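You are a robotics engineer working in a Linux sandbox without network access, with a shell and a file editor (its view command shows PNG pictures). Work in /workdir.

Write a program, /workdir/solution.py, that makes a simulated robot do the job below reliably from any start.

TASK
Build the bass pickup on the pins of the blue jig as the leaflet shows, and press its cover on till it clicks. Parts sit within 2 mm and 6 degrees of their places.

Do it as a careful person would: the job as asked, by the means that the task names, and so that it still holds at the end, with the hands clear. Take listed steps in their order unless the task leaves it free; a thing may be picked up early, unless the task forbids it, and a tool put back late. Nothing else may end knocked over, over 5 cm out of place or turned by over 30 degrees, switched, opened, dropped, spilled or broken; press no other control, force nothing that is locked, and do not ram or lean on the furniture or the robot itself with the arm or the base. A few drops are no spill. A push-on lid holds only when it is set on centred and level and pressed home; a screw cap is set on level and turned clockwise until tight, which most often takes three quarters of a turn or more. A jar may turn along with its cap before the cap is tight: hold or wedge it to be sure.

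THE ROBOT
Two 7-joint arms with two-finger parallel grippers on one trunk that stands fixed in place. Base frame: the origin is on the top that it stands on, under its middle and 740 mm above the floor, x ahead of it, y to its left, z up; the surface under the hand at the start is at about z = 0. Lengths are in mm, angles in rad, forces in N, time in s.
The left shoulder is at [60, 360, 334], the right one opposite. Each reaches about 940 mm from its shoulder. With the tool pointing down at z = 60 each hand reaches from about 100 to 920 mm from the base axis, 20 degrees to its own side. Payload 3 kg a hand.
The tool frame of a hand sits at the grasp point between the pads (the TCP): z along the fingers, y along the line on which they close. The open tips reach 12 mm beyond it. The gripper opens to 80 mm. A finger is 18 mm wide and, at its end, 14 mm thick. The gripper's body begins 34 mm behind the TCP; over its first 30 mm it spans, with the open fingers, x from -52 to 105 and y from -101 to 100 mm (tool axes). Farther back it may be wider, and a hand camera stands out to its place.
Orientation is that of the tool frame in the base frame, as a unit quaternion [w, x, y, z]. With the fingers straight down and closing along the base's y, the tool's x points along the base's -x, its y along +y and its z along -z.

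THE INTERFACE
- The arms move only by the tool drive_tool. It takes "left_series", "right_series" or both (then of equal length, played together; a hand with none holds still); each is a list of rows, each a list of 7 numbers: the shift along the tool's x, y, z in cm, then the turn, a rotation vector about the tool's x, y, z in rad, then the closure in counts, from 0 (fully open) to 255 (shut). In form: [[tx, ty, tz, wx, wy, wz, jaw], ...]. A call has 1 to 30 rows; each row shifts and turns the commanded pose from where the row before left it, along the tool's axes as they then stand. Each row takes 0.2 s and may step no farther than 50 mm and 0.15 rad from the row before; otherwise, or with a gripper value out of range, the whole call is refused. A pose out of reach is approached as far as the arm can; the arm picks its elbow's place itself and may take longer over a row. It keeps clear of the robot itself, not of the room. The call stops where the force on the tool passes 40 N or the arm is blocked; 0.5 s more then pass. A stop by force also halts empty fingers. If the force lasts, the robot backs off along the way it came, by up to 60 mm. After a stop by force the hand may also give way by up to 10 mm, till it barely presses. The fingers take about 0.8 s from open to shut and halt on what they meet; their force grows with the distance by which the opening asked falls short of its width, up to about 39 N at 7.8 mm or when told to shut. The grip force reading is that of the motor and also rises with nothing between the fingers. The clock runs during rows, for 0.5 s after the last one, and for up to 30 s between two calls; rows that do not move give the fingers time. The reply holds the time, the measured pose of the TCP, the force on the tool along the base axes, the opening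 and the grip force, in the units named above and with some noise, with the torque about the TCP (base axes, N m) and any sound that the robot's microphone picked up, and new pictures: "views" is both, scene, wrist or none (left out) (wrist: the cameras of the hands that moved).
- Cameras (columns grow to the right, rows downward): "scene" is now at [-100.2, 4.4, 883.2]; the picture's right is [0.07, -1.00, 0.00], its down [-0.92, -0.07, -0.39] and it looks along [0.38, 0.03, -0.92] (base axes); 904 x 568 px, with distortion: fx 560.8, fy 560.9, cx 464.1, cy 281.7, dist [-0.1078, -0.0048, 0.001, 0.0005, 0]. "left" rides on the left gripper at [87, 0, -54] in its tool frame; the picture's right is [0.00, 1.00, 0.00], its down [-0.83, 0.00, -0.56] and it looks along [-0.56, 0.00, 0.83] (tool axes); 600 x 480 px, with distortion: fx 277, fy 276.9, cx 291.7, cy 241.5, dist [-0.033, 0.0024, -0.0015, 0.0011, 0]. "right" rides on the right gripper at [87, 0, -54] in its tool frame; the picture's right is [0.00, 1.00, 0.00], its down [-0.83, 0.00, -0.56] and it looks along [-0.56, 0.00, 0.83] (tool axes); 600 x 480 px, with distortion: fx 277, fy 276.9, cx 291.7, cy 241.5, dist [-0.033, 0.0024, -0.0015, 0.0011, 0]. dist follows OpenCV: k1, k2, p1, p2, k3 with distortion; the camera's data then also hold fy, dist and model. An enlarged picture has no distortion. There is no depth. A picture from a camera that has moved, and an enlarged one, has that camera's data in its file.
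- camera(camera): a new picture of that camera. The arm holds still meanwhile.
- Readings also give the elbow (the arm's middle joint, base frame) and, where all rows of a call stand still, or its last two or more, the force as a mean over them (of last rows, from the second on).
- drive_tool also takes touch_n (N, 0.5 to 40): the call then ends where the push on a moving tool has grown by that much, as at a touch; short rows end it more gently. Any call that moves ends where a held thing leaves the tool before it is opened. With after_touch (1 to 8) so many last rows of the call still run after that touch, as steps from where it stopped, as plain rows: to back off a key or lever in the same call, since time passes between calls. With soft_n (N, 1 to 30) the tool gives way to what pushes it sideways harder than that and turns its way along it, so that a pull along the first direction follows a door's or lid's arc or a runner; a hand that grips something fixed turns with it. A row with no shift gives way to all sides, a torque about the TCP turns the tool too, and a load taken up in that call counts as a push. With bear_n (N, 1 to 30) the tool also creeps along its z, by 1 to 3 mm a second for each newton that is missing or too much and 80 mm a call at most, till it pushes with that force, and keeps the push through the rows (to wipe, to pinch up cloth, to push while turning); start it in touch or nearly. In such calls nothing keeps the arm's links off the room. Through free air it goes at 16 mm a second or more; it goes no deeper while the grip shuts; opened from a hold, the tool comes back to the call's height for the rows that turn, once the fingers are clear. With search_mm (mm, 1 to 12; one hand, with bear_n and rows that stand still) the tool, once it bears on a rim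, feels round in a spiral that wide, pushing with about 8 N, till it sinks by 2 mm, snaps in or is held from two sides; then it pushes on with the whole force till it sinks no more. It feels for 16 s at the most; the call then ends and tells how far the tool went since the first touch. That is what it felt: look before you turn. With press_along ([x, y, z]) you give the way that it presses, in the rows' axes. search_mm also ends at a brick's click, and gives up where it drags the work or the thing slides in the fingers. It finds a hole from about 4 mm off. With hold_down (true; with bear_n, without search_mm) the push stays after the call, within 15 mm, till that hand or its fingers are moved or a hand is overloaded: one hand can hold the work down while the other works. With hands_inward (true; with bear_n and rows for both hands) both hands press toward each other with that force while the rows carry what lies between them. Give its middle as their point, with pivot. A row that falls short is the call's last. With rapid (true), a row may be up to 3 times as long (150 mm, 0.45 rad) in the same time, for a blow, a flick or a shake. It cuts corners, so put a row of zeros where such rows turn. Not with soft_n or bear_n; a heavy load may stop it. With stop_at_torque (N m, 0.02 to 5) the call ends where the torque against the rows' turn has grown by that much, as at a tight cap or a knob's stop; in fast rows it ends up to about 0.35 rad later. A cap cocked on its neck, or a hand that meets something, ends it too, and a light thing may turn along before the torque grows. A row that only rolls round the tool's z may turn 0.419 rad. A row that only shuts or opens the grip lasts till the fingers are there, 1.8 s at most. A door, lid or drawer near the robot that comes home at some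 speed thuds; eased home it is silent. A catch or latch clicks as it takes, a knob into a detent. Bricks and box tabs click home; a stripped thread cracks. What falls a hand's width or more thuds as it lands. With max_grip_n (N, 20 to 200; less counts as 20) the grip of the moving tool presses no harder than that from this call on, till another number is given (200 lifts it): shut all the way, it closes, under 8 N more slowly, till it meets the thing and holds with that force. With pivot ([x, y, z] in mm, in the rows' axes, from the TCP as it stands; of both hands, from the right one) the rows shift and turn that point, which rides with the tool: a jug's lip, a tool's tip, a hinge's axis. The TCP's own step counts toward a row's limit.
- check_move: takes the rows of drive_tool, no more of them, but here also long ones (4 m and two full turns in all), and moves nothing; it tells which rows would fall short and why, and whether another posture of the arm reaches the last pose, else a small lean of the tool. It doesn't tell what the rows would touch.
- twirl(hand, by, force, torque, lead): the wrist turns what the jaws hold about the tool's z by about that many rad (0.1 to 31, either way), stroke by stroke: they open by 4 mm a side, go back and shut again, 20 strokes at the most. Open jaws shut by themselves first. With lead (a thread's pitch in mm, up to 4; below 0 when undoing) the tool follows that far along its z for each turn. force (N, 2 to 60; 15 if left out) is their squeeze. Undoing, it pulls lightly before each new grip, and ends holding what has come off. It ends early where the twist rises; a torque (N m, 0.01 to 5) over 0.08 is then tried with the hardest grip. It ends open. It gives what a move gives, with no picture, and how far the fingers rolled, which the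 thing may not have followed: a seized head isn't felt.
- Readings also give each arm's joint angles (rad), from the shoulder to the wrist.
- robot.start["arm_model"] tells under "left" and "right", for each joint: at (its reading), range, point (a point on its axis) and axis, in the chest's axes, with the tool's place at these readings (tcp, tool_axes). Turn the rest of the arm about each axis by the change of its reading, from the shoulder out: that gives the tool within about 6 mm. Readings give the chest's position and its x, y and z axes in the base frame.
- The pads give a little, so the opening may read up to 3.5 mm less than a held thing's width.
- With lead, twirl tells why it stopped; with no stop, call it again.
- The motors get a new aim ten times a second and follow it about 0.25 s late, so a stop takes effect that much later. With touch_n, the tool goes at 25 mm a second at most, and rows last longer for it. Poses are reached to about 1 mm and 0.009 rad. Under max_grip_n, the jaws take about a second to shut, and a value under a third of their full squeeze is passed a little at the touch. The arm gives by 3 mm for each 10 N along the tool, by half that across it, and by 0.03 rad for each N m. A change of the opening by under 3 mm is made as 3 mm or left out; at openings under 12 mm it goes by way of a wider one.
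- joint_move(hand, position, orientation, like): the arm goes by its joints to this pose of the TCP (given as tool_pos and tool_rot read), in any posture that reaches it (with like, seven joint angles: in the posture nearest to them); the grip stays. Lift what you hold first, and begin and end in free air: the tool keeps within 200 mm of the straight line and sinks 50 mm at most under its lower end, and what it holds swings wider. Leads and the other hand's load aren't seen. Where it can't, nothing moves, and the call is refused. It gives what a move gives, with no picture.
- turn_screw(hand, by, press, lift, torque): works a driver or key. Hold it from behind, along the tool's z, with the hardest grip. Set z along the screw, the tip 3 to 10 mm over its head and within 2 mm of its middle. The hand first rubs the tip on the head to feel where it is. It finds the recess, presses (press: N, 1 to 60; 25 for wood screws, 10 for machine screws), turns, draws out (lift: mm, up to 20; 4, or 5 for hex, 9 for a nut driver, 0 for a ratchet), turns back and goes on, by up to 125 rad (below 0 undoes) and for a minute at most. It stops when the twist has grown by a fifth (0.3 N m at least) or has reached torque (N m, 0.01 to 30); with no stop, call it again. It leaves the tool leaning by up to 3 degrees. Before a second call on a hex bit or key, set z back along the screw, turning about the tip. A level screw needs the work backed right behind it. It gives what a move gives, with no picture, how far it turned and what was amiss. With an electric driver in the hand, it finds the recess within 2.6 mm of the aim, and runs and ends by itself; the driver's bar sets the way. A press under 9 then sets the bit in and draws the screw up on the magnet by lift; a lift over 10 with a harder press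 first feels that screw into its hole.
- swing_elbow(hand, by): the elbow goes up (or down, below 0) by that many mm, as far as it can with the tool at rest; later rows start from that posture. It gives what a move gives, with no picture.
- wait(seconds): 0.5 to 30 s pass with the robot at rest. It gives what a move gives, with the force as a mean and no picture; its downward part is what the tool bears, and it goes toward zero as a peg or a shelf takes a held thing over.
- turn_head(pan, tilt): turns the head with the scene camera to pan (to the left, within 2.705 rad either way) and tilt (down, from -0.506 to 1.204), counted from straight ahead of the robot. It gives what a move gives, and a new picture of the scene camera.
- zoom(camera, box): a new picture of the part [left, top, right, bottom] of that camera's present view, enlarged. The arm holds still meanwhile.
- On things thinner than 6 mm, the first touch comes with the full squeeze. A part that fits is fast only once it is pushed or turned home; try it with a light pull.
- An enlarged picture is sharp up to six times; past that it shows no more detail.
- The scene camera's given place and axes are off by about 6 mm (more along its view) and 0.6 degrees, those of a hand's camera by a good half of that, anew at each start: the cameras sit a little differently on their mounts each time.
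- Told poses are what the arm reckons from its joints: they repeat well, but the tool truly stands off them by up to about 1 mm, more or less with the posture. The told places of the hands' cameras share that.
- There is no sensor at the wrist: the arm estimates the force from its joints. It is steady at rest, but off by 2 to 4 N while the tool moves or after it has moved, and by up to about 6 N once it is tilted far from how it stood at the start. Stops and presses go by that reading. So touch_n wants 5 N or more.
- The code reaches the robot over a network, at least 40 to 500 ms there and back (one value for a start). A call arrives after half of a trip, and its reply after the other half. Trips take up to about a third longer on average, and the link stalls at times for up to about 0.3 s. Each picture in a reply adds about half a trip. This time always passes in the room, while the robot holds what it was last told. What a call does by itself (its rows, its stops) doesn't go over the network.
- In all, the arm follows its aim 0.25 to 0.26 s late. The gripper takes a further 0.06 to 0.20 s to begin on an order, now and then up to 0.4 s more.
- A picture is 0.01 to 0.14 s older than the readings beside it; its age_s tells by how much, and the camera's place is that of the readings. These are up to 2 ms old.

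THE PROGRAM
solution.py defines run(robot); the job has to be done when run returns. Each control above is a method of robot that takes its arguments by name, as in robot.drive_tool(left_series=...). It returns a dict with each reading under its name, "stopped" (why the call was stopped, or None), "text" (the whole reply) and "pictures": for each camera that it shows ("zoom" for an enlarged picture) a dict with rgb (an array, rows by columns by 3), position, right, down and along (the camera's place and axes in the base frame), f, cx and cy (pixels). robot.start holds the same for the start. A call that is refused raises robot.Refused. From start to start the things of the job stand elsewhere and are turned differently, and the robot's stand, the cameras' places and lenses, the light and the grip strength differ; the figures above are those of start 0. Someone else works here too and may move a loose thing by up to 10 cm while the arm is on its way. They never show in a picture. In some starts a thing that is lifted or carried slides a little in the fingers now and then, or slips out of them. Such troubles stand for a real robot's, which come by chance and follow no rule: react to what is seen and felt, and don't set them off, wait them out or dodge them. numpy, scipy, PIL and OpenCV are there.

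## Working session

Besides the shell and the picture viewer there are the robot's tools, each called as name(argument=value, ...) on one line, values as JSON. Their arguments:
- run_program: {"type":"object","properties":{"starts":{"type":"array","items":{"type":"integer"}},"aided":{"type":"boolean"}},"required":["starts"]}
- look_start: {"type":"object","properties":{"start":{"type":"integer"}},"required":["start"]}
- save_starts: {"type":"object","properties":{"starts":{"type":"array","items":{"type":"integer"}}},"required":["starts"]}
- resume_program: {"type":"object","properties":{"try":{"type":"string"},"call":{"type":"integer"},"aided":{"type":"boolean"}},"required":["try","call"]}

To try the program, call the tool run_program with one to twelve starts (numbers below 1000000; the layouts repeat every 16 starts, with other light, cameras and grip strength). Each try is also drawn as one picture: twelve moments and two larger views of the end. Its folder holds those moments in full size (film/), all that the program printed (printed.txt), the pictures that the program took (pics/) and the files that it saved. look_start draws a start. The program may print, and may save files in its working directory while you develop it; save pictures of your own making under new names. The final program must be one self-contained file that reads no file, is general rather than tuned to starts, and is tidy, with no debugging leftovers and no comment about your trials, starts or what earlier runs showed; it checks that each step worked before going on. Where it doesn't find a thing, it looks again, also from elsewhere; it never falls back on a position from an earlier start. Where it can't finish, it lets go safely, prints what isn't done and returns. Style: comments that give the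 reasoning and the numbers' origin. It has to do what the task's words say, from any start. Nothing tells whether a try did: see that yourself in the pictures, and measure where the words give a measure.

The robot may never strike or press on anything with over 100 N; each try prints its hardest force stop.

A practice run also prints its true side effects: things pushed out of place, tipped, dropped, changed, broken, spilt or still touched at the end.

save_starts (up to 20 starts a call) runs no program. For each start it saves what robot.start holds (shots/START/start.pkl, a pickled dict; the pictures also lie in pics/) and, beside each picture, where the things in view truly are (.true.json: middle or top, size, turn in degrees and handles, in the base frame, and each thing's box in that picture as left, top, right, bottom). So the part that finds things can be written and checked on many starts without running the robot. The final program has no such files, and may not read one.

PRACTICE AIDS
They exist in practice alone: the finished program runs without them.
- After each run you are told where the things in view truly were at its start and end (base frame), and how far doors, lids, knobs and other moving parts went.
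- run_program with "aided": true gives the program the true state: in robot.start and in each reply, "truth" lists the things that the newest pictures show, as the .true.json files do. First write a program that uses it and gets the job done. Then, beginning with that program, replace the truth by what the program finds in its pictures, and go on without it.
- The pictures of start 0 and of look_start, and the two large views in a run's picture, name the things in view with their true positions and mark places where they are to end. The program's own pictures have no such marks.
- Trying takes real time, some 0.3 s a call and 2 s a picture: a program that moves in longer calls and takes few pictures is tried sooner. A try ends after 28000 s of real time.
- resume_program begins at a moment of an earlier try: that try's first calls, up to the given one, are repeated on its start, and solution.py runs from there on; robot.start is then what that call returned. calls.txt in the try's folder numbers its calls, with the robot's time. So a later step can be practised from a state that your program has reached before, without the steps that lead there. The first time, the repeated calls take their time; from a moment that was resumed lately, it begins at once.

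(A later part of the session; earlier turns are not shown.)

```bash
cd /workdir; cat dev/parts/30_sight.py dev/parts/40_arm.py
```

```text
# ---------------------------------------------------------------- measuring in pictures
def told_camera(picture):
    """The camera's pose as the robot tells it: x to the picture's right, y down, z ahead."""
    axes = np.transpose([picture["right"], picture["down"], picture["along"]])
    return pose(picture["position"], Rotation.from_matrix(axes).as_rotvec())


class View:
    """An enlarged picture (which has no distortion) and the camera that took it."""

    def __init__(self, picture, camera):
        self.pose, self.eye = camera, camera[:3, 3]
        self.f, self.centre = picture["f"], np.array([picture["cx"], picture["cy"]])
        self.rgb, self.maps = picture["rgb"], {}
        # The root evens out the grain, so that dark and bright edges count alike.
        self.image = cv2.GaussianBlur(12 * np.sqrt(self.rgb.astype(np.float32) + 8), (0, 0), 0.8)

    def edge_maps(self, shrink):
        """How clear an edge each pixel of the shrunk picture is on, for each of eight directions."""
        if shrink not in self.maps:
            small = cv2.resize(self.image, None, fx=shrink, fy=shrink, interpolation=cv2.INTER_AREA)
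            dx, dy = (cv2.Sobel(small, -1, *order) / 8 for order in ((1, 0), (0, 1)))
            across = np.array([np.linalg.norm(dx * np.cos(a) + dy * np.sin(a), axis=2)
                               for a in (np.arange(8) * np.pi / 8).astype(np.float32)])
            across = np.maximum(across - np.roll(across, 4, 0), 0)
            self.maps[shrink] = np.array([cv2.GaussianBlur(m / (m + 5), (0, 0), 0.8) for m in across])
        return self.maps[shrink]

    def pixels(self, points):
        local = (points - self.eye) @ self.pose[:3, :3]
        return (local[..., :2] / np.maximum(local[..., 2:], 1) * self.f + self.centre).astype(np.float32)

    def shows(self, points):
        uv = self.pixels(points)
        return ((uv > 4) & (uv < np.array(self.rgb.shape[1::-1]) - 5)).all(-1)

    def scale(self, point):
        """Pixels to the mm there."""
        return self.f / max((point - self.eye) @ self.pose[:3, 2], 20)

    def sample(self, image, points):
        return cv2.remap(image, self.pixels(points), None, cv2.INTER_LINEAR, borderMode=cv2.BORDER_REPLICATE)

    def edges(self, shape, at, hiders):
        """The points of a shape's outline that this picture shows, and their directions, in the
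        shape's axes. hiders are the (pose, boxes) of whatever else may be in the way."""
        points, along = shape.outline(apply(inverse(at), self.eye))
        world = apply(at, points)
        seen = self.shows(world)
        for place, boxes in hiders:
            seen &= ~hidden(apply(inverse(place), world), apply(inverse(place), self.eye), boxes, 0.2)
        return points[seen], along[seen]


def sweep(shape, guess, view, hiders, radius, turn):
    """The best of all poses on a 1 mm grid within radius (in plan) and turn of a guess, by how
    much edge of the right direction lies under the shape's outline."""
    shrink = min(1.0, 2 ** (np.round(2 * np.log2(2.5 / view.scale(guess[:3, 3]))) / 2))
    maps = view.edge_maps(shrink)
    steps = np.arange(-np.ceil(radius), radius + 0.5)
    grid = np.array([(x, y, 0) for x in steps for y in steps if np.hypot(x, y) <= radius + 0.5])
    count = int(turn * shape.size.max() / 2)
    best = (-1, guess)
    for yaw in np.linspace(-turn, turn, 2 * count + 1) if count else [0]:
        at = shifted(guess, *-guess[:3, 3])
        at = shifted(flat(0, 0, yaw) @ at, *guess[:3, 3])
        points, along = view.edges(shape, at, hiders)
        if len(points) < 8:
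            continue
        run = view.pixels(apply(at, points + along)) - view.pixels(apply(at, points))
        kind = np.round(np.arctan2(run[:, 0], -run[:, 1]) * 8 / np.pi).astype(int) % 8
        uv = ((view.pixels(apply(at, points) + grid[:, None]) + 0.5) * shrink).astype(int)
        uv = np.clip(uv, 0, np.array(maps.shape[:0:-1]) - 1)
        score = maps[kind, uv[..., 1], uv[..., 0]] @ shares(along)
        if score.max() > best[0]:
            best = (score.max(), shifted(at, *grid[score.argmax()]))
    return best[1]


def shares(along):
    """Weights that add up to 1 and keep a bar's long edges from outvoting its ends."""
    weight = 1 / np.sqrt(((along @ along.T) ** 2).sum(1))
    return weight / weight.sum()


def fit(shape, guess, doubt, views, hiders=(), reach=1.5):
    """Pull a shape's outline onto the nearest edges in the views, from up to reach mm away.

    doubt says how far the guess may be off: mm along and degrees about the shape's axes.
    Returns the pose and its support, the share of the outline that lies on an edge."""
    trust = 1 / (np.array(doubt) * (1, 1, 1, DEG, DEG, DEG)) ** 2
    at, support = guess, 0.0
    for span in np.r_[reach, np.geomspace(reach, 0.25, 6), 0.25]:
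        normal, pull = np.diag(trust), -trust * between(guess, at)
        hits, directions = [], []
        for view in views:
            points, along = view.edges(shape, at, hiders)
            if not len(points):
                continue
            pixel = 1 / view.scale(apply(at, points.mean(0)))
            width = span + 0.5 * pixel
            across = unit(np.cross(along, points - apply(inverse(at), view.eye)))
            offset, weight = nearest_edge(view, at, points, along, across, width, pixel)
            hits.append(weight * (abs(offset) < 0.2 + pixel))
            directions.append(along)
            # 0.15 mm a point allows for shading, which shifts whole edges alike.
            weight = weight / (1 + (2 * offset / width) ** 2) / np.hypot(0.15, 0.4 * pixel) ** 2
            slope = np.c_[across, np.cross(points, across)]
            normal = normal + slope.T @ (slope * weight[:, None])
            pull = pull + slope.T @ (weight * offset)
        if sum(map(len, hits)) < 8:
            return guess, 0.0
        at = moved(at, np.linalg.solve(normal, pull))
        support = np.concatenate(hits) @ shares(np.vstack(directions))
    return at, support


def nearest_edge(view, at, points, along, across, width, pixel):
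    """For each point, how far across its edge the picture's best step in colour lies (mm), and
    how clear that step is (0 to 1). Strong steps and near ones are preferred."""
    count = int(5 * width / pixel) + 5
    offsets = np.arange(-count, count + 1) * pixel / 2
    line = points[:, None] + across[:, None] * offsets[:, None]
    colour = np.mean([view.sample(view.image, apply(at, line + k * along[:, None]))
                      for k in np.linspace(-0.5, 0.5, 4)], axis=0)
    step = np.linalg.norm(colour[:, 4:] - colour[:, :-4], axis=2) / 2
    before, here, after, offsets = step[:, :-2], step[:, 1:-1], step[:, 2:], offsets[3:-3]
    score = ((here >= before) & (here > after)) * here / (here + 8) * np.exp(-0.5 * (offsets / width) ** 2)
    best = np.arange(len(points)), score.argmax(1)
    a, b, c = before[best], here[best], after[best]
    offset = offsets[best[1]] + pixel / 4 * np.clip((a - c) / np.minimum(a - 2 * b + c, -1e-6), -1, 1)
    return offset, np.clip((b - 1.5) / 4, 0, 1) * (score[best] > 0.02)
# ---------------------------------------------------------------- the arms' geometry
# Link lengths are those of robot.start["arm_model"] with every joint at zero; the left arm is
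# the mirror image of the right one.
UPPER_ARM, FOREARM, WRIST = np.array([82.5, 0, 316]), np.array([-82.5, 0, 384]), np.array([-88., 0, 207])
SHOULDERS = {"left": np.array([60., 360, 334]), "right": np.array([60., -360, 334])}


def beads(*runs):
    """Spheres [x, y, z, radius], strung along runs of (from, to, radius, count)."""
    return np.array([[*p, radius] for a, b, radius, count in runs for p in np.linspace(a, b, count)])


# The links as spheres, each in the axes that follow joint 1, 2 ... 7, sized from pictures of the
# arm. The last set is the gripper about the TCP; its two small beads stand for the corners that
# reach x = -52 and, at the camera, x = 105, both 44 mm behind the TCP.
LINKS = [beads(((0, -72, 0), (0, 0, -110), 57, 3)),
         beads(((0, 72, 0), (0, 0, 130), 57, 3), ((0, 0, 0), (0, 0, 0), 57, 1)),
         beads(((0, 0, 200), (82, 55, 316), 57, 3)),
         beads(((0, -55, 0), (-82, 0, 110), 57, 3), ((0, 0, 0), (0, 0, 0), 57, 1)),
         beads(((0, 0, -225), (0, 0, -185), 56, 2), ((0, 45, -140), (0, 82, 0), 47, 4)),
         beads(((0, 0, 0), (-45, 0, 0), 52, 2), ((-88, 0, -40), (-88, 0, 65), 46, 3)),
         beads(((0, -76, -62), (0, 76, -62), 28, 7), ((0, -72, -94), (0, 72, -94), 32, 6),
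               ((-39, 0, -57), (-39, 0, -57), 16, 1), ((86, 0, -62), (86, 0, -62), 24, 1),
               ((55, 0, -80), (55, 0, -125), 28, 2))]
# What never moves: the head's mast with its foot, and the arms' bases.
MAST = beads(((0, 0, 15), (0, 0, 40), 56, 2), ((42, 0, 85), (-30, 0, 85), 38, 3),
             ((0, 0, 130), (-60, 0, 900), 30, 22))
BASES = np.vstack([beads(((x, y, 10), (x, y, 60), 72, 2), ((x, y, 110), (x, y, 230), 58, 4),
                         ((x - 40, y - 50, 15), (x - 40, y + 50, 15), 48, 2),
                         ((x - 50, y, 60), (x - 90, y, 50), 72, 2)) for x, y, _ in SHOULDERS.values()])


def gaps(a, b):
    """Least gap between the spheres of each set in a (sets, n, 4) and those of b."""
    b = np.broadcast_to(b, (len(a),) + b.shape[-2:])
    square = ((a[..., :3] ** 2).sum(-1)[:, :, None] + (b[..., :3] ** 2).sum(-1)[:, None]
              - 2 * a[..., :3] @ b[..., :3].transpose(0, 2, 1))
    return (np.sqrt(np.maximum(square, 0)) - a[..., 3, None] - b[:, None, :, 3]).min((1, 2))


class Kinematics:
    """Where one arm's links are for given joint angles, and the reverse."""

    def __init__(self, side, start):
        self.shoulder = SHOULDERS[side]
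        mirror = -1 if side == "left" else 1
        self.signs = np.array([mirror, 1] * 3 + [mirror])
        self.limits = np.array(start["arm_model"][side]["range"]).T
        self.links = [link * (1, mirror, 1, 1) for link in LINKS]

    def frames(self, joints):
        """Origin and axes after each joint, for a stack of postures."""
        angles = np.atleast_2d(joints) * self.signs
        axes = list(itertools.accumulate((spin(2 - i % 2, angles[:, i]) for i in range(7)), np.matmul))
        shoulder = np.tile(self.shoulder, (len(angles), 1))
        elbow = shoulder + axes[2] @ UPPER_ARM
        wrist = elbow + axes[3] @ FOREARM
        return [shoulder] * 3 + [elbow, wrist, wrist, wrist + axes[5] @ WRIST], axes

    def tool(self, joints):
        origins, axes = self.frames(joints)
        out = pose(origins[6][0])
        out[:3, :3] = axes[6][0]
        return out

    def spheres(self, joints):
        """For each link, its spheres in the base frame: (postures, n, 4)."""
        out = []
        for origin, axes, link in zip(*self.frames(joints), self.links):
            centres = origin[:, None] + link[:, :3] @ axes.transpose(0, 2, 1)
            out.append(np.dstack([centres, np.tile(link[:, 3], (len(origin), 1))]))
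        return out

    def postures(self, tool, rolls=None):
        """All postures that reach a pose. Once the last joint is chosen, the rest follows in
        closed form, two ways at the wrist and two at the shoulder."""
        if rolls is None:
            outward = tool[:3, :3].T @ (tool[:3, 3] - self.shoulder - WRIST[2] * tool[:3, 2])
            normal = np.cross(outward, tool[2, :3])       # the roll that keeps the elbow upright
            rolls = np.arctan2(normal[0], normal[1]) + np.arange(0, 360, 5) * DEG
        else:
            rolls = rolls * self.signs[6]
        sixth = tool[:3, :3] @ spin(2, -rolls)
        back = self.shoulder - (tool[:3, 3] - sixth @ WRIST)
        a, b = np.linalg.norm(UPPER_ARM), np.linalg.norm(FOREARM)
        bend = ((back ** 2).sum(1) - a * a - b * b) / (2 * a * b)
        straight = np.arctan2(UPPER_ARM[0], UPPER_ARM[2]) - np.arctan2(FOREARM[0], FOREARM[2])
        q4 = straight + np.arccos(np.clip(bend, -1, 1))
        u = -(spin(1, -q4) @ UPPER_ARM + FOREARM)
        v = np.einsum("nji,nj->ni", sixth, back)
        sine = -v[:, 1] / u[:, 0]
        good = (abs(bend) < 1) & (abs(sine) < 1)
        rolls, sixth, q4, u, v, sine = (x[good] for x in (rolls, sixth, q4, u, v, sine))
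        found = []
        for q5 in (np.arcsin(sine), np.pi - np.arcsin(sine)):
            q6 = np.arctan2(u[:, 0] * np.cos(q5), u[:, 2]) - np.arctan2(v[:, 0], v[:, 2])
            third = sixth @ spin(1, -q6) @ spin(2, -q5) @ spin(1, -q4)
            for s in SIDES:
                found.append(np.c_[np.arctan2(s * third[:, 1, 2], s * third[:, 0, 2]),
                                   s * np.arccos(np.clip(third[:, 2, 2], -1, 1)),
                                   np.arctan2(s * third[:, 2, 1], -s * third[:, 2, 0]), q4, q5, q6, rolls])
        middle = self.limits.mean(0)
        joints = middle + wrap(np.vstack(found) * self.signs - middle)
        return joints[self.slack(joints) > 0.03]

    def slack(self, joints):
        """How far the nearest joint is from its end."""
        return np.minimum(joints - self.limits[0], self.limits[1] - joints).min(-1)

    def clearance(self, joints, other):
        """Least gap to the robot itself; other holds the spheres of the other arm."""
        links = self.spheres(joints)
        outer = np.hstack(links[4:])
        return np.minimum.reduce([gaps(np.hstack(links[2:]), np.vstack([MAST, BASES, other])),
                                  gaps(outer, np.hstack(links[:2])),
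                                  gaps(links[6], np.hstack(links[2:4] + [links[4][:, :4]]))])
```

```bash
cd /workdir; cat dev/parts/50_room.py dev/parts/55_survey.py
```

```text
# ---------------------------------------------------------------- what the hands must keep off
LEVEL = np.eye(4)
LYING = pose((-12, 0, 4.7), (0, 90 * DEG, 0))     # a pole on its side, from the spot under its middle


class Thing:
    """A thing in the room."""

    def __init__(self, shape, at):
        self.shape, self.at = shape, at
        self.support = 0.0                # how well its outline matched when it was last measured
        self.exact = False                # a hand's camera has measured it from close by
        self.fitted = False               # it is the jig, or sits on it

    @property
    def middle(self):
        return apply(self.at, (0, 0, self.shape.size[2] / 2))

    @property
    def upright(self):
        return self.at[2, 2] > 0.7

    @property
    def ground(self):
        """The level pose under its middle."""
        along = self.at[:3, 0 if self.upright else 2]
        return flat(*self.middle[:2], np.arctan2(along[1], along[0]), self.at[2, 3] * self.upright)

    def corners(self, at=None):
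        box = self.shape.size * (MIRRORS / (2, 2, 1))
        return apply(self.at if at is None else at, np.vstack([box, box * (1, 1, 0)]))

    def overlaps(self, other):
        """Whether its middle lies on the other's ground; two cameras may differ by 10 mm on that."""
        gap = Solids([(other.at, other.shape.boxes, 0)]).ball_gaps(np.array([[[*self.middle[:2], 1, 0]]]))[0]
        return gap < (8 if other.shape is self.shape is POLE else 1.5)

    def measure(self, view, hiders, radius, turn):
        """Look for it within radius and turn, resting on the table as before. Whether it was found."""
        if self.shape is POLE:
            turn *= 0 if self.upright else 4
        plumb = abs(self.at[2, :3]) > 0.7
        doubt = np.r_[np.where(plumb, 0.5, 3), np.where(plumb, turn / DEG + 0.01, 0.15)]
        guess = sweep(self.shape, self.at, view, hiders, radius, turn)
        at, self.support = fit(self.shape, guess, doubt, [view], hiders, 1.0)
        # The flanks of a lying pole mirror the table, so less of its outline shows.
        found = self.support > (0.55 if self.upright else 0.35)
        if found:
            self.at = at
        return found


class Solids:
    """A set of boxes, given as (pose, boxes in its axes, mm to grow them by in plan)."""

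    def __init__(self, bodies):
        self.axes = np.array([at[:3, :3] for at, boxes, _ in bodies for _ in boxes])
        self.middles = np.vstack([apply(at, boxes.mean(1)) for at, boxes, _ in bodies])
        self.halves = np.vstack([(boxes[:, 1] - boxes[:, 0]) / 2 + grown * (1 - at[2, :3] ** 2)
                                 for at, boxes, grown in bodies])

    def ball_gaps(self, balls):
        """Least gap to each set of spheres (sets, n, 4)."""
        local = (balls[..., :3] @ self.axes.transpose(1, 0, 2).reshape(3, -1)).reshape(*balls.shape[:2], -1, 3)
        beyond = abs(local - np.einsum("mi,mij->mj", self.middles, self.axes)) - self.halves
        return (outside(beyond).min(2) - balls[..., 3]).min(1)

    def box_gaps(self, poses, boxes):
        """Least gap to the boxes for each of their poses. It is taken along the axes of either
        box, which may understate the gap but never overstates it."""
        poses = np.reshape(poses, (-1, 4, 4))
        halves = (boxes[:, 1] - boxes[:, 0]) / 2
        turn = poses[:, None, :3, :3].swapaxes(2, 3) @ self.axes
        offset = (self.middles - poses[:, None, :3, 3]) @ poses[:, :3, :3]
        offset = offset[:, :, None] - boxes.mean(1)
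        mine = abs(offset) - halves - self.halves[:, None] @ abs(turn).swapaxes(2, 3)
        theirs = abs(offset @ turn) - self.halves[:, None] - halves @ abs(turn)
        return np.maximum(outside(mine), outside(theirs)).min((1, 2))


def outside(beyond):
    """Signed distance from a box, given how far a point lies beyond its faces along each axis."""
    return np.sqrt((np.maximum(beyond, 0) ** 2).sum(-1)) + np.minimum(beyond.max(-1), 0)


def finger_boxes(inner, outer=None):
    """The room that both fingers take between two openings, in the tool's axes. A finger is 18
    by 14 at its end and thickens from 5 mm behind the TCP."""
    a, b = inner / 2, (inner if outer is None else outer) / 2
    boxes = np.array([[(-9, a, -5), (9, b + 14.5, TIP)], [(-9.5, a + 4, -14), (9.5, b + 19, -5)],
                      [(-10, a + 4, -24), (10, b + 23, -14)], [(-11, a, -36), (11, b + 28, -24)]])
    return np.vstack([boxes, np.sort(boxes * (1, -1, 1), axis=1)])


TIP = 12.0


def layer(top):
    """A solid that fills everything below this height."""
    return LEVEL, np.array([[(-2000, -2000, -500), (2000, 2000, top)]]), 0


class Room:
    """The things on the table, and the fixtures round them as (pose, boxes, mm they may be off)."""

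    def __init__(self):
        self.things, self.fixtures = [], []

    def loose(self, *shapes):
        return [t for t in self.things if t.shape in shapes and not t.fitted]

    def solids(self, *but, floor=-2.5):
        """The table is taken 2.5 mm low: unlike the things on it, its place is sure."""
        return Solids([layer(floor)] + self.fixtures + [(t.at, t.shape.boxes, 0) for t in self.things if t not in but])

    def hiders(self, *but):
        return [(t.at, t.shape.boxes) for t in self.things if t not in but]
# ---------------------------------------------------------------- finding things on the table
CELL = 1.5
# Tones are (mean, spread) of red cast, brightness and blue cast, as logs against the table's
# green. They were measured on each thing's top, and hold under any light and camera.
WOOD, DARK = ((0.38, 0.44, -0.2), (0.08, 0.35, 0.1)), ((0.22, -0.55, 0.16), (0.08, 0.45, 0.08))
STEEL = ((0.23, 0.45, 0.1), (0.07, 0.4, 0.07))
# How a thing may rest on the table: its pose there, its top (length, width, height), its tone.
LOOKS = {JIG: [(LEVEL, (140, 80, 19), ((-0.1, -0.3, 0.65), (0.25, 0.6, 0.22)))],
         BLOCK: [(LEVEL, BLOCK.size, WOOD)],
         COVER: [(LEVEL, COVER.size, ((0.27, 0.65, -0.01), (0.08, 0.35, 0.12)))],
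         PLATE: [(LEVEL, (97, 57, 5), ((0.38, 0.45, -0.35), (0.2, 0.7, 0.6)))],
         COIL: [(LEVEL, COIL.size, DARK)], MAGNET: [(LEVEL, MAGNET.size, DARK)],
         SPACER: [(LEVEL, SPACER.size, WOOD)],
         POLE: [(LEVEL, (7, 7, 24), STEEL), (LYING, (22, 7, 8), STEEL)]}


def blobs(mask, size):
    """The parts of a mask that a square of this many mm fits into, with the corners it misses."""
    square, step = (np.ones((int(mm / CELL) | 1,) * 2, np.uint8) for mm in (size, size / 7))
    mask = cv2.medianBlur(np.uint8(mask), 5)
    return cv2.dilate(cv2.morphologyEx(mask, cv2.MORPH_OPEN, square), step) & mask > 0


class Map:
    """A part of the table from above, made from enlarged views of one camera. Each point is drawn
    where its sight line meets the table. spheres and hiders are the robot's parts in the way."""

    def __init__(self, views, low, high, spheres, hiders=()):
        self.views, self.eye, self.low, self.hiders = views, views[0].eye, np.array(low), list(hiders)
        self.places = np.dstack(np.meshgrid(*map(np.arange, low, high, (CELL, CELL)), 0, indexing="ij"))
        self.tones = np.zeros(self.places.shape, np.float32)
        self.seen = np.zeros(self.places.shape[:2], bool)
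        for view in views:
            shown = view.shows(self.places)
            tones = np.log(view.sample(view.rgb, self.places) + np.float32(1))
            tones[..., ::2] -= tones[..., 1:2]
            green = shown & (tones[..., ::2].max(2) < -0.05)
            if green.sum() > 500:
                tones -= np.median(tones[green], axis=0)
                green &= abs(tones[..., ::2]).max(2) < 0.06
                weight, light = (cv2.blur(np.float32(a), (81, 81)) for a in (green, green * tones[..., 1]))
                tones[..., 1] -= light / (weight + 0.01)
                self.tones[shown & ~self.seen] = tones[shown & ~self.seen]
                self.seen |= shown
        self.bare = self.seen & (abs(self.tones[..., ::2]).max(2) < 0.11)
        rays, robot = np.float32(unit(self.places - self.eye)), np.zeros_like(self.seen)
        for *centre, radius in spheres - (*self.eye, -15):
            if np.linalg.norm(centre) > radius + 30:
                robot |= rays @ np.float32(centre) > np.sqrt(np.dot(centre, centre) - radius ** 2)
        # The spheres are fatter than the robot: small things beside it stay in sight.
        self.seen &= ~(robot & blobs(~self.bare, 27))
        # No loose thing is 130 mm across: what is, is a leaflet, a wall or the floor.
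        self.big = blobs(~self.bare, 130) & self.seen
        self.open = self.seen & ~self.big & ~np.maximum.accumulate(self.big & (self.places[..., 0] > 400))
        self.open &= self.places[..., 0] < 620

    def candidates(self, top, tone):
        """(score, pose) wherever a rectangle of that tone stands out from what is round it."""
        like = np.exp(-(((self.tones - np.float32(tone[0])) / np.float32(tone[1])) ** 2).sum(2) ** 2 / 6) * self.open
        scale = self.eye[2] / (self.eye[2] - top[2])
        half = np.array(top[:2]) / 2 * scale
        reach = int((np.hypot(*half) + 10) / CELL)
        grid = np.dstack(np.mgrid[-reach:reach + 1, -reach:reach + 1]) * CELL
        yaws, kernels = np.arange(0, np.pi, max(4 / half[0], 5 * DEG) if top[0] > top[1] else np.pi), []
        for yaw in yaws:
            beyond = abs(grid @ spin(2, yaw)[:2, :2]) - half
            rim = (beyond.max(2) > 3) & (beyond.max(2) < 8)
            inside, ends, sides = beyond.max(2) < 0, rim & (beyond[..., 1] < 0), rim & (beyond[..., 0] < 0)
            kernels.append(inside / inside.sum() - 0.5 * (ends / ends.sum() + sides / sides.sum()))
        patches = cv2.dilate(np.uint8(like > 0.3), np.ones((13, 13)))
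        for column, row, columns, rows, _ in cv2.connectedComponentsWithStats(patches)[2][1:]:
            part = np.s_[row:row + rows, column:column + columns]
            if like[part].sum() > 0.15 * inside.sum():
                scores = np.array([cv2.filter2D(like[part], -1, k, borderType=cv2.BORDER_CONSTANT) for k in kernels])
                best = scores.max(0)
                while best.max() > 0.15:
                    i, j = map(int, np.unravel_index(best.argmax(), best.shape))
                    spot = self.eye + (self.places[part][i, j] - self.eye) / scale
                    yield best[i, j], flat(*spot[:2], yaws[scores[:, i, j].argmax()])
                    cv2.circle(best, (j, i), int((half.mean() + 5) / CELL), 0, -1)

    def find(self, counts, known):
        """Up to so many things of each shape, besides the known ones. Tones propose them, and
        their outlines have to bear that out."""
        found = []

        def free(thing):
            return not any(thing.overlaps(other) for other in known + found)

        for shape, count in counts.items():
            hiders, hits = self.hiders + [(t.at, t.shape.boxes) for t in known + found], []
            for rest, top, tone in LOOKS[shape] if count > 0 else ():
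                tried = []
                for score, spot in sorted(self.candidates(top, tone), key=lambda c: -c[0]):
                    thing = Thing(shape, spot @ rest)
                    if len(tried) < count + 3 and sum(m > 1.05 for m, _ in tried) < count and free(thing):
                        view = max(self.views, key=lambda v: v.shows(thing.corners()).mean() * v.f ** 0.1)
                        borne_out = thing.measure(view, hiders, 2 + shape.size.max() / 12, 6 * DEG)
                        tried.append((borne_out * (thing.support + 0.5 * score), thing))
                hits += tried
            for merit, thing in sorted(hits, key=lambda hit: -hit[0]):
                if count and merit > (0.9 if thing.upright else 0.72) and free(thing):
                    found.append(thing)
                    count -= 1
        return found

    def fixtures(self):
        """The leaflets, which lean back by 20 degrees, as slabs that rise from the far end of the
        bare table, and the wall at the table's right end."""
        x, y = self.places[:, 0, 0], self.places[0, :, 1]
        ends = self.big & np.roll(~self.big & self.seen, 3, 0) & (x[:, None] > 350)
        fronts = np.where(ends.any(0), x[ends.argmax(0)], np.inf)
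        out = []
        for first in range(0, len(y) - 30, 30):
            front = np.sort(fronts[first:first + 30])[4]
            if np.isfinite(front):
                slab = np.array([[(0, -5, 0), (150, 30 * CELL + 5, 285)]])
                out.append((pose((front, y[first], 0), (0, 20 * DEG, 0)), slab, 3))
        ends = self.big & np.roll(self.bare, -3, 1) & (y < -450)
        if ends.any(1).sum() > 30:
            wall = np.median(y[ends.argmax(1)][ends.any(1)])
            out.append((np.eye(4), np.array([[(-600, wall - 200, 0), (1000, wall, 1200)]]), 5))
        return out
```

```bash
cd /workdir; cat dev/parts/60_motion.py
```

```text
# ---------------------------------------------------------------- moving an arm
class Setback(Exception):
    """A step did not work out; the job goes on from what a new look shows."""


# Where the robot says a hand camera rides, in the tool's axes.
CAMERA = pose((86.65, 0, -53.65), (0, 0, 90 * DEG)) @ pose(turn=(-34.2 * DEG, 0, 0))
# Folded up over its own side of the table, an arm hides little and is out of the other's way.
PARKED = np.array([0, -0.5, 0, 2.3, 0, 1.34, 0])
SELF_GAP = 20.0
# The most that each joint turns in one joint_move (rad), so that it keeps to the checked route.
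STRIDES = np.array([0.8, 0.8, 0.8, 0.8, 1.2, 1.2, 2.5])


class Arm:
    """One arm with its hand, its camera, and what it holds."""

    def __init__(self, robot, side, room, readings):
        self.robot, self.side, self.room, self.readings = robot, side, room, readings
        self.model = Kinematics(side, robot.start)
        self.other = None
        self.aim = self.tool              # the commanded pose, from which the next row counts
        self.opening = 80.0               # as commanded
        self.mount = np.eye(4)            # from the told camera to the true one
        self.held, self.hold = None, None  # a thing, and its pose in the tool's axes

    def read(self, name):
        return np.array(self.readings[f"{self.side}_{name}"], float)

    @property
    def tool(self):
        return pose(self.read("tool_pos"), Rotation.from_quat(np.roll(self.read("tool_rot"), -1)).as_rotvec())

    @property
    def joints(self):
        return self.read("joint angles")

    @property
    def width(self):
        return float(self.read("gripper_width"))

    @property
    def parked(self):
        return abs(self.joints - PARKED).max() < 0.05

    def note(self, reply):
        self.readings.update(reply)
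        if self.held:
            self.held.at = self.tool @ self.hold
        return reply

    # ---- straight moves
    def rows(self, legs):
        """Rows through legs of (pose, mm a row); a row turns by 0.004 rad for each of those mm."""
        rows, at, jaw = [], self.aim, round(255 * (1 - self.opening / 80))
        for goal, pace in legs:
            shift, turn = goal[:3, 3] - at[:3, 3], between(at, goal)[3:]
            count = max(1, int(np.ceil(max(np.linalg.norm(shift) / pace,
                                           np.linalg.norm(turn) / min(0.14, 0.01 * pace)) - 0.01)))
            for i in range(count):
                local = shift @ (at @ pose(turn=turn * i / count))[:3, :3]
                rows.append([*(local / count / 10).tolist(), *(turn / count).tolist(), jaw])
            at = goal
        return rows

    def drive(self, *legs, **options):
        """Move along the legs. The reply's "stopped" tells whether something ended it early."""
        rows = self.rows(legs)
        for first in range(0, len(rows), 30):
            reply = self.note(self.robot.drive_tool(**{self.side + "_series": rows[first:first + 30]}, **options))
            if reply["stopped"]:
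                break
        # After a stop, or where the arm fell short, the next row counts from where the tool is.
        arrived = not reply["stopped"] and "bear_n" not in options
        self.aim = legs[-1][0] if arrived else self.tool
        return reply

    def can_drive(self, *poses):
        text = self.robot.check_move(**{self.side + "_series": self.rows([(p, 40) for p in poses])})["text"]
        return "fall short" not in text

    def set_opening(self, opening, **options):
        self.opening = float(np.clip(opening, 0, 80))
        return self.drive((self.aim, 1), **options)

    # ---- postures and paths
    def self_gaps(self, joints, other_joints):
        return self.model.clearance(joints, np.hstack(self.other.model.spheres(other_joints))[0])

    def tool_boxes(self):
        boxes = finger_boxes(self.width)
        if self.held:
            corners = self.held.corners(self.hold)
            boxes = np.vstack([boxes, [[corners.min(0), corners.max(0)]]])
        return boxes

    def room_gaps(self, joints, solids):
        return solids.ball_gaps(np.hstack(self.model.spheres(joints)[1:]))

    def strain(self, joints):
        """How awkward postures are: the robot steers its rows toward an upright elbow, and cannot
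        follow them well near the end of a joint."""
        return (abs(joints[:, 2]) + 0.6 * abs(joints[:, 4]) + 0.15 * abs(joints[:, 0])
                + 6 * np.maximum(0.3 - self.model.slack(joints), 0))

    def best_postures(self, poses, solids):
        """Clear postures for a series of nearby poses, each next to the one before, and their
        cost; None if there are none."""
        chain = cost = None
        for at in poses:
            joints = self.model.postures(at)
            if len(joints):
                own = self.self_gaps(joints, PARKED)
                joints, own = joints[own > SELF_GAP], own[own > SELF_GAP]
            if len(joints):
                room = self.room_gaps(joints, solids)
                extra = self.strain(joints) + 0.05 * np.maximum(45 - own, 0) + 0.1 * np.maximum(12 - room, 0)
                joints, extra = joints[room > 3], extra[room > 3]
            if not len(joints):
                return None
            if chain is None:
                chain, cost = joints[:, None], extra
                continue
            change = abs(joints[:, None] - chain[:, -1]).max(2)
            total = cost + np.where(change < 0.6, change, np.inf)
            chain, cost = np.concatenate([chain[total.argmin(1)], joints[:, None]], 1), total.min(1) + extra
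        return (chain[cost.argmin()], cost.min() / len(poses)) if np.isfinite(cost.min()) else None

    def margins(self, joints, solids):
        """By how much each posture is clearer than a passing arm needs to be: (postures, 3)."""
        origins, axes = self.model.frames(joints)
        tools = np.tile(np.eye(4), (len(joints), 1, 1))
        tools[:, :3, :3], tools[:, :3, 3] = axes[6], origins[6]
        return np.c_[self.self_gaps(joints, self.other.joints) - SELF_GAP - 10,
                     self.room_gaps(joints, solids) - 20,
                     solids.box_gaps(tools, self.tool_boxes()) - 15]

    def route(self, goal, refused):
        """A short chain of postures to the goal whose straight joint moves are clear: a lazy
        search through the two ends lifted, and more and more postures drawn round them."""
        # Kept 15 mm over a floor at 15, the hand also clears parts that were moved unseen.
        solids, start = self.room.solids(self.held, floor=15), self.joints
        nodes = [start, goal]
        for end, lift in itertools.product((start, goal), (35, 100)):
            near = self.model.postures(shifted(self.model.tool(end), z=lift))
            if len(near):
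                nodes.append(near[abs(near - end).max(1).argmin()])
        # An end may be closer to things than a passing arm should be; no closer, then, near it.
        allowed = np.minimum(self.margins(np.array([start, goal]), solids), 0) - 1
        random, known = np.random.default_rng(len(refused)), {}

        def clear(a, b):
            if not any(abs(np.r_[a, b] - move).max() < 0.1 for move in refused):
                line = np.linspace(a, b, int(abs(b - a).max() / 0.04) + 2)
                near = np.clip(2 - 3 * abs(line[:, None] - np.array([start, goal])).max(2), 0, 1)
                return (self.margins(line, solids) > (near[..., None] * allowed).min(1)).all()

        for spread in (0, 0.2, 0.4, 0.6, 0.9):
            if spread:
                drawn = random.dirichlet((0.6, 0.6, 0.6), 60) @ [start, goal, PARKED]
                drawn = np.clip(drawn + spread * random.normal(size=drawn.shape), *(self.model.limits.T + (0.1, -0.1)).T)
                nodes += list(drawn[(self.margins(drawn, solids) > 0).all(1)][:25])
            lengths = 0.3 + np.linalg.norm((np.array(nodes)[:, None] - nodes) * (2, 2, 1.5, 2, 1, 1, 0.5), axis=2)
            for _ in range(150):
                for (i, j), good in known.items():
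                    lengths[i, j] *= bool(good)
                before = dijkstra(lengths, indices=0, return_predecessors=True)[1]
                if before[1] < 0:
                    break
                path = [1]
                while path[0]:
                    path.insert(0, before[path[0]])
                for i, j in zip(path, path[1:]):
                    if (i, j) not in known:
                        known[i, j] = clear(nodes[i], nodes[j])
                    if not known[i, j]:
                        break
                else:
                    return [nodes[i] for i in path[1:]]
        raise Setback("no clear way for the arm")

    def travel(self, goal):
        """Go to a posture by the joints. joint_move knows nothing of the room and picks its own
        way, so it gets short pieces of a checked route."""
        refused = []
        while abs(goal - self.joints).max() > 0.01 and len(refused) < 4:
            try:
                for node in self.route(goal, refused):
                    start = self.joints
                    for joints in np.linspace(start, node, int((abs(node - start) / STRIDES).max()) + 2)[1:]:
                        self.joint_move(joints)
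                return
            except self.robot.Refused:
                refused.append(np.r_[start, node])
        if refused:
            raise Setback("the robot finds no way there")

    def joint_move(self, joints):
        goal = self.model.tool(joints)
        reply = self.note(self.robot.joint_move(
            hand=self.side, position=goal[:3, 3].tolist(), like=joints.tolist(),
            orientation=np.roll(Rotation.from_matrix(goal[:3, :3]).as_quat(), 1).tolist()))
        self.aim = self.tool if reply["stopped"] else goal
        if reply["stopped"]:
            raise Setback(f"the arm was stopped on its way: {reply['stopped']}")

    # ---- the hand's camera
    def look(self, points, border=8.0):
        """An enlarged view of these points and border mm round them."""
        camera = self.tool @ CAMERA @ self.mount
        local = apply(inverse(camera), points)
        local[:, 2] = np.maximum(local[:, 2], 10)
        lens = self.robot.start["pictures"][self.side]
        size = np.array(lens["rgb"].shape[1::-1])
        uv, pad = local[:, :2] / local[:, 2:] * lens["f"] + (lens["cx"], lens["cy"]), border * lens["f"] / local[:, 2:]
        low, high = (uv - pad).min(0), (uv + pad).max(0)
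        # Past six times a picture gains nothing.
        span = size * np.clip(((high - low) / size).max(), 1 / 6, 1)
        corner = np.clip((low + high - span) / 2, 0, size - span)
        picture = self.robot.zoom(camera=self.side, box=[*corner.tolist(), *(corner + span).tolist()])["pictures"]["zoom"]
        # The picture's axes are told more finely than the tool's; its place is taken from the
        # tool's, so that both share one error.
        camera = told_camera(picture)
        camera[:3, 3] = self.read("tool_pos") + camera[:3, :3] @ CAMERA[:3, :3].T @ CAMERA[:3, 3]
        view = View(picture, camera @ self.mount)
        view.tool = camera @ inverse(CAMERA)
        return view
```

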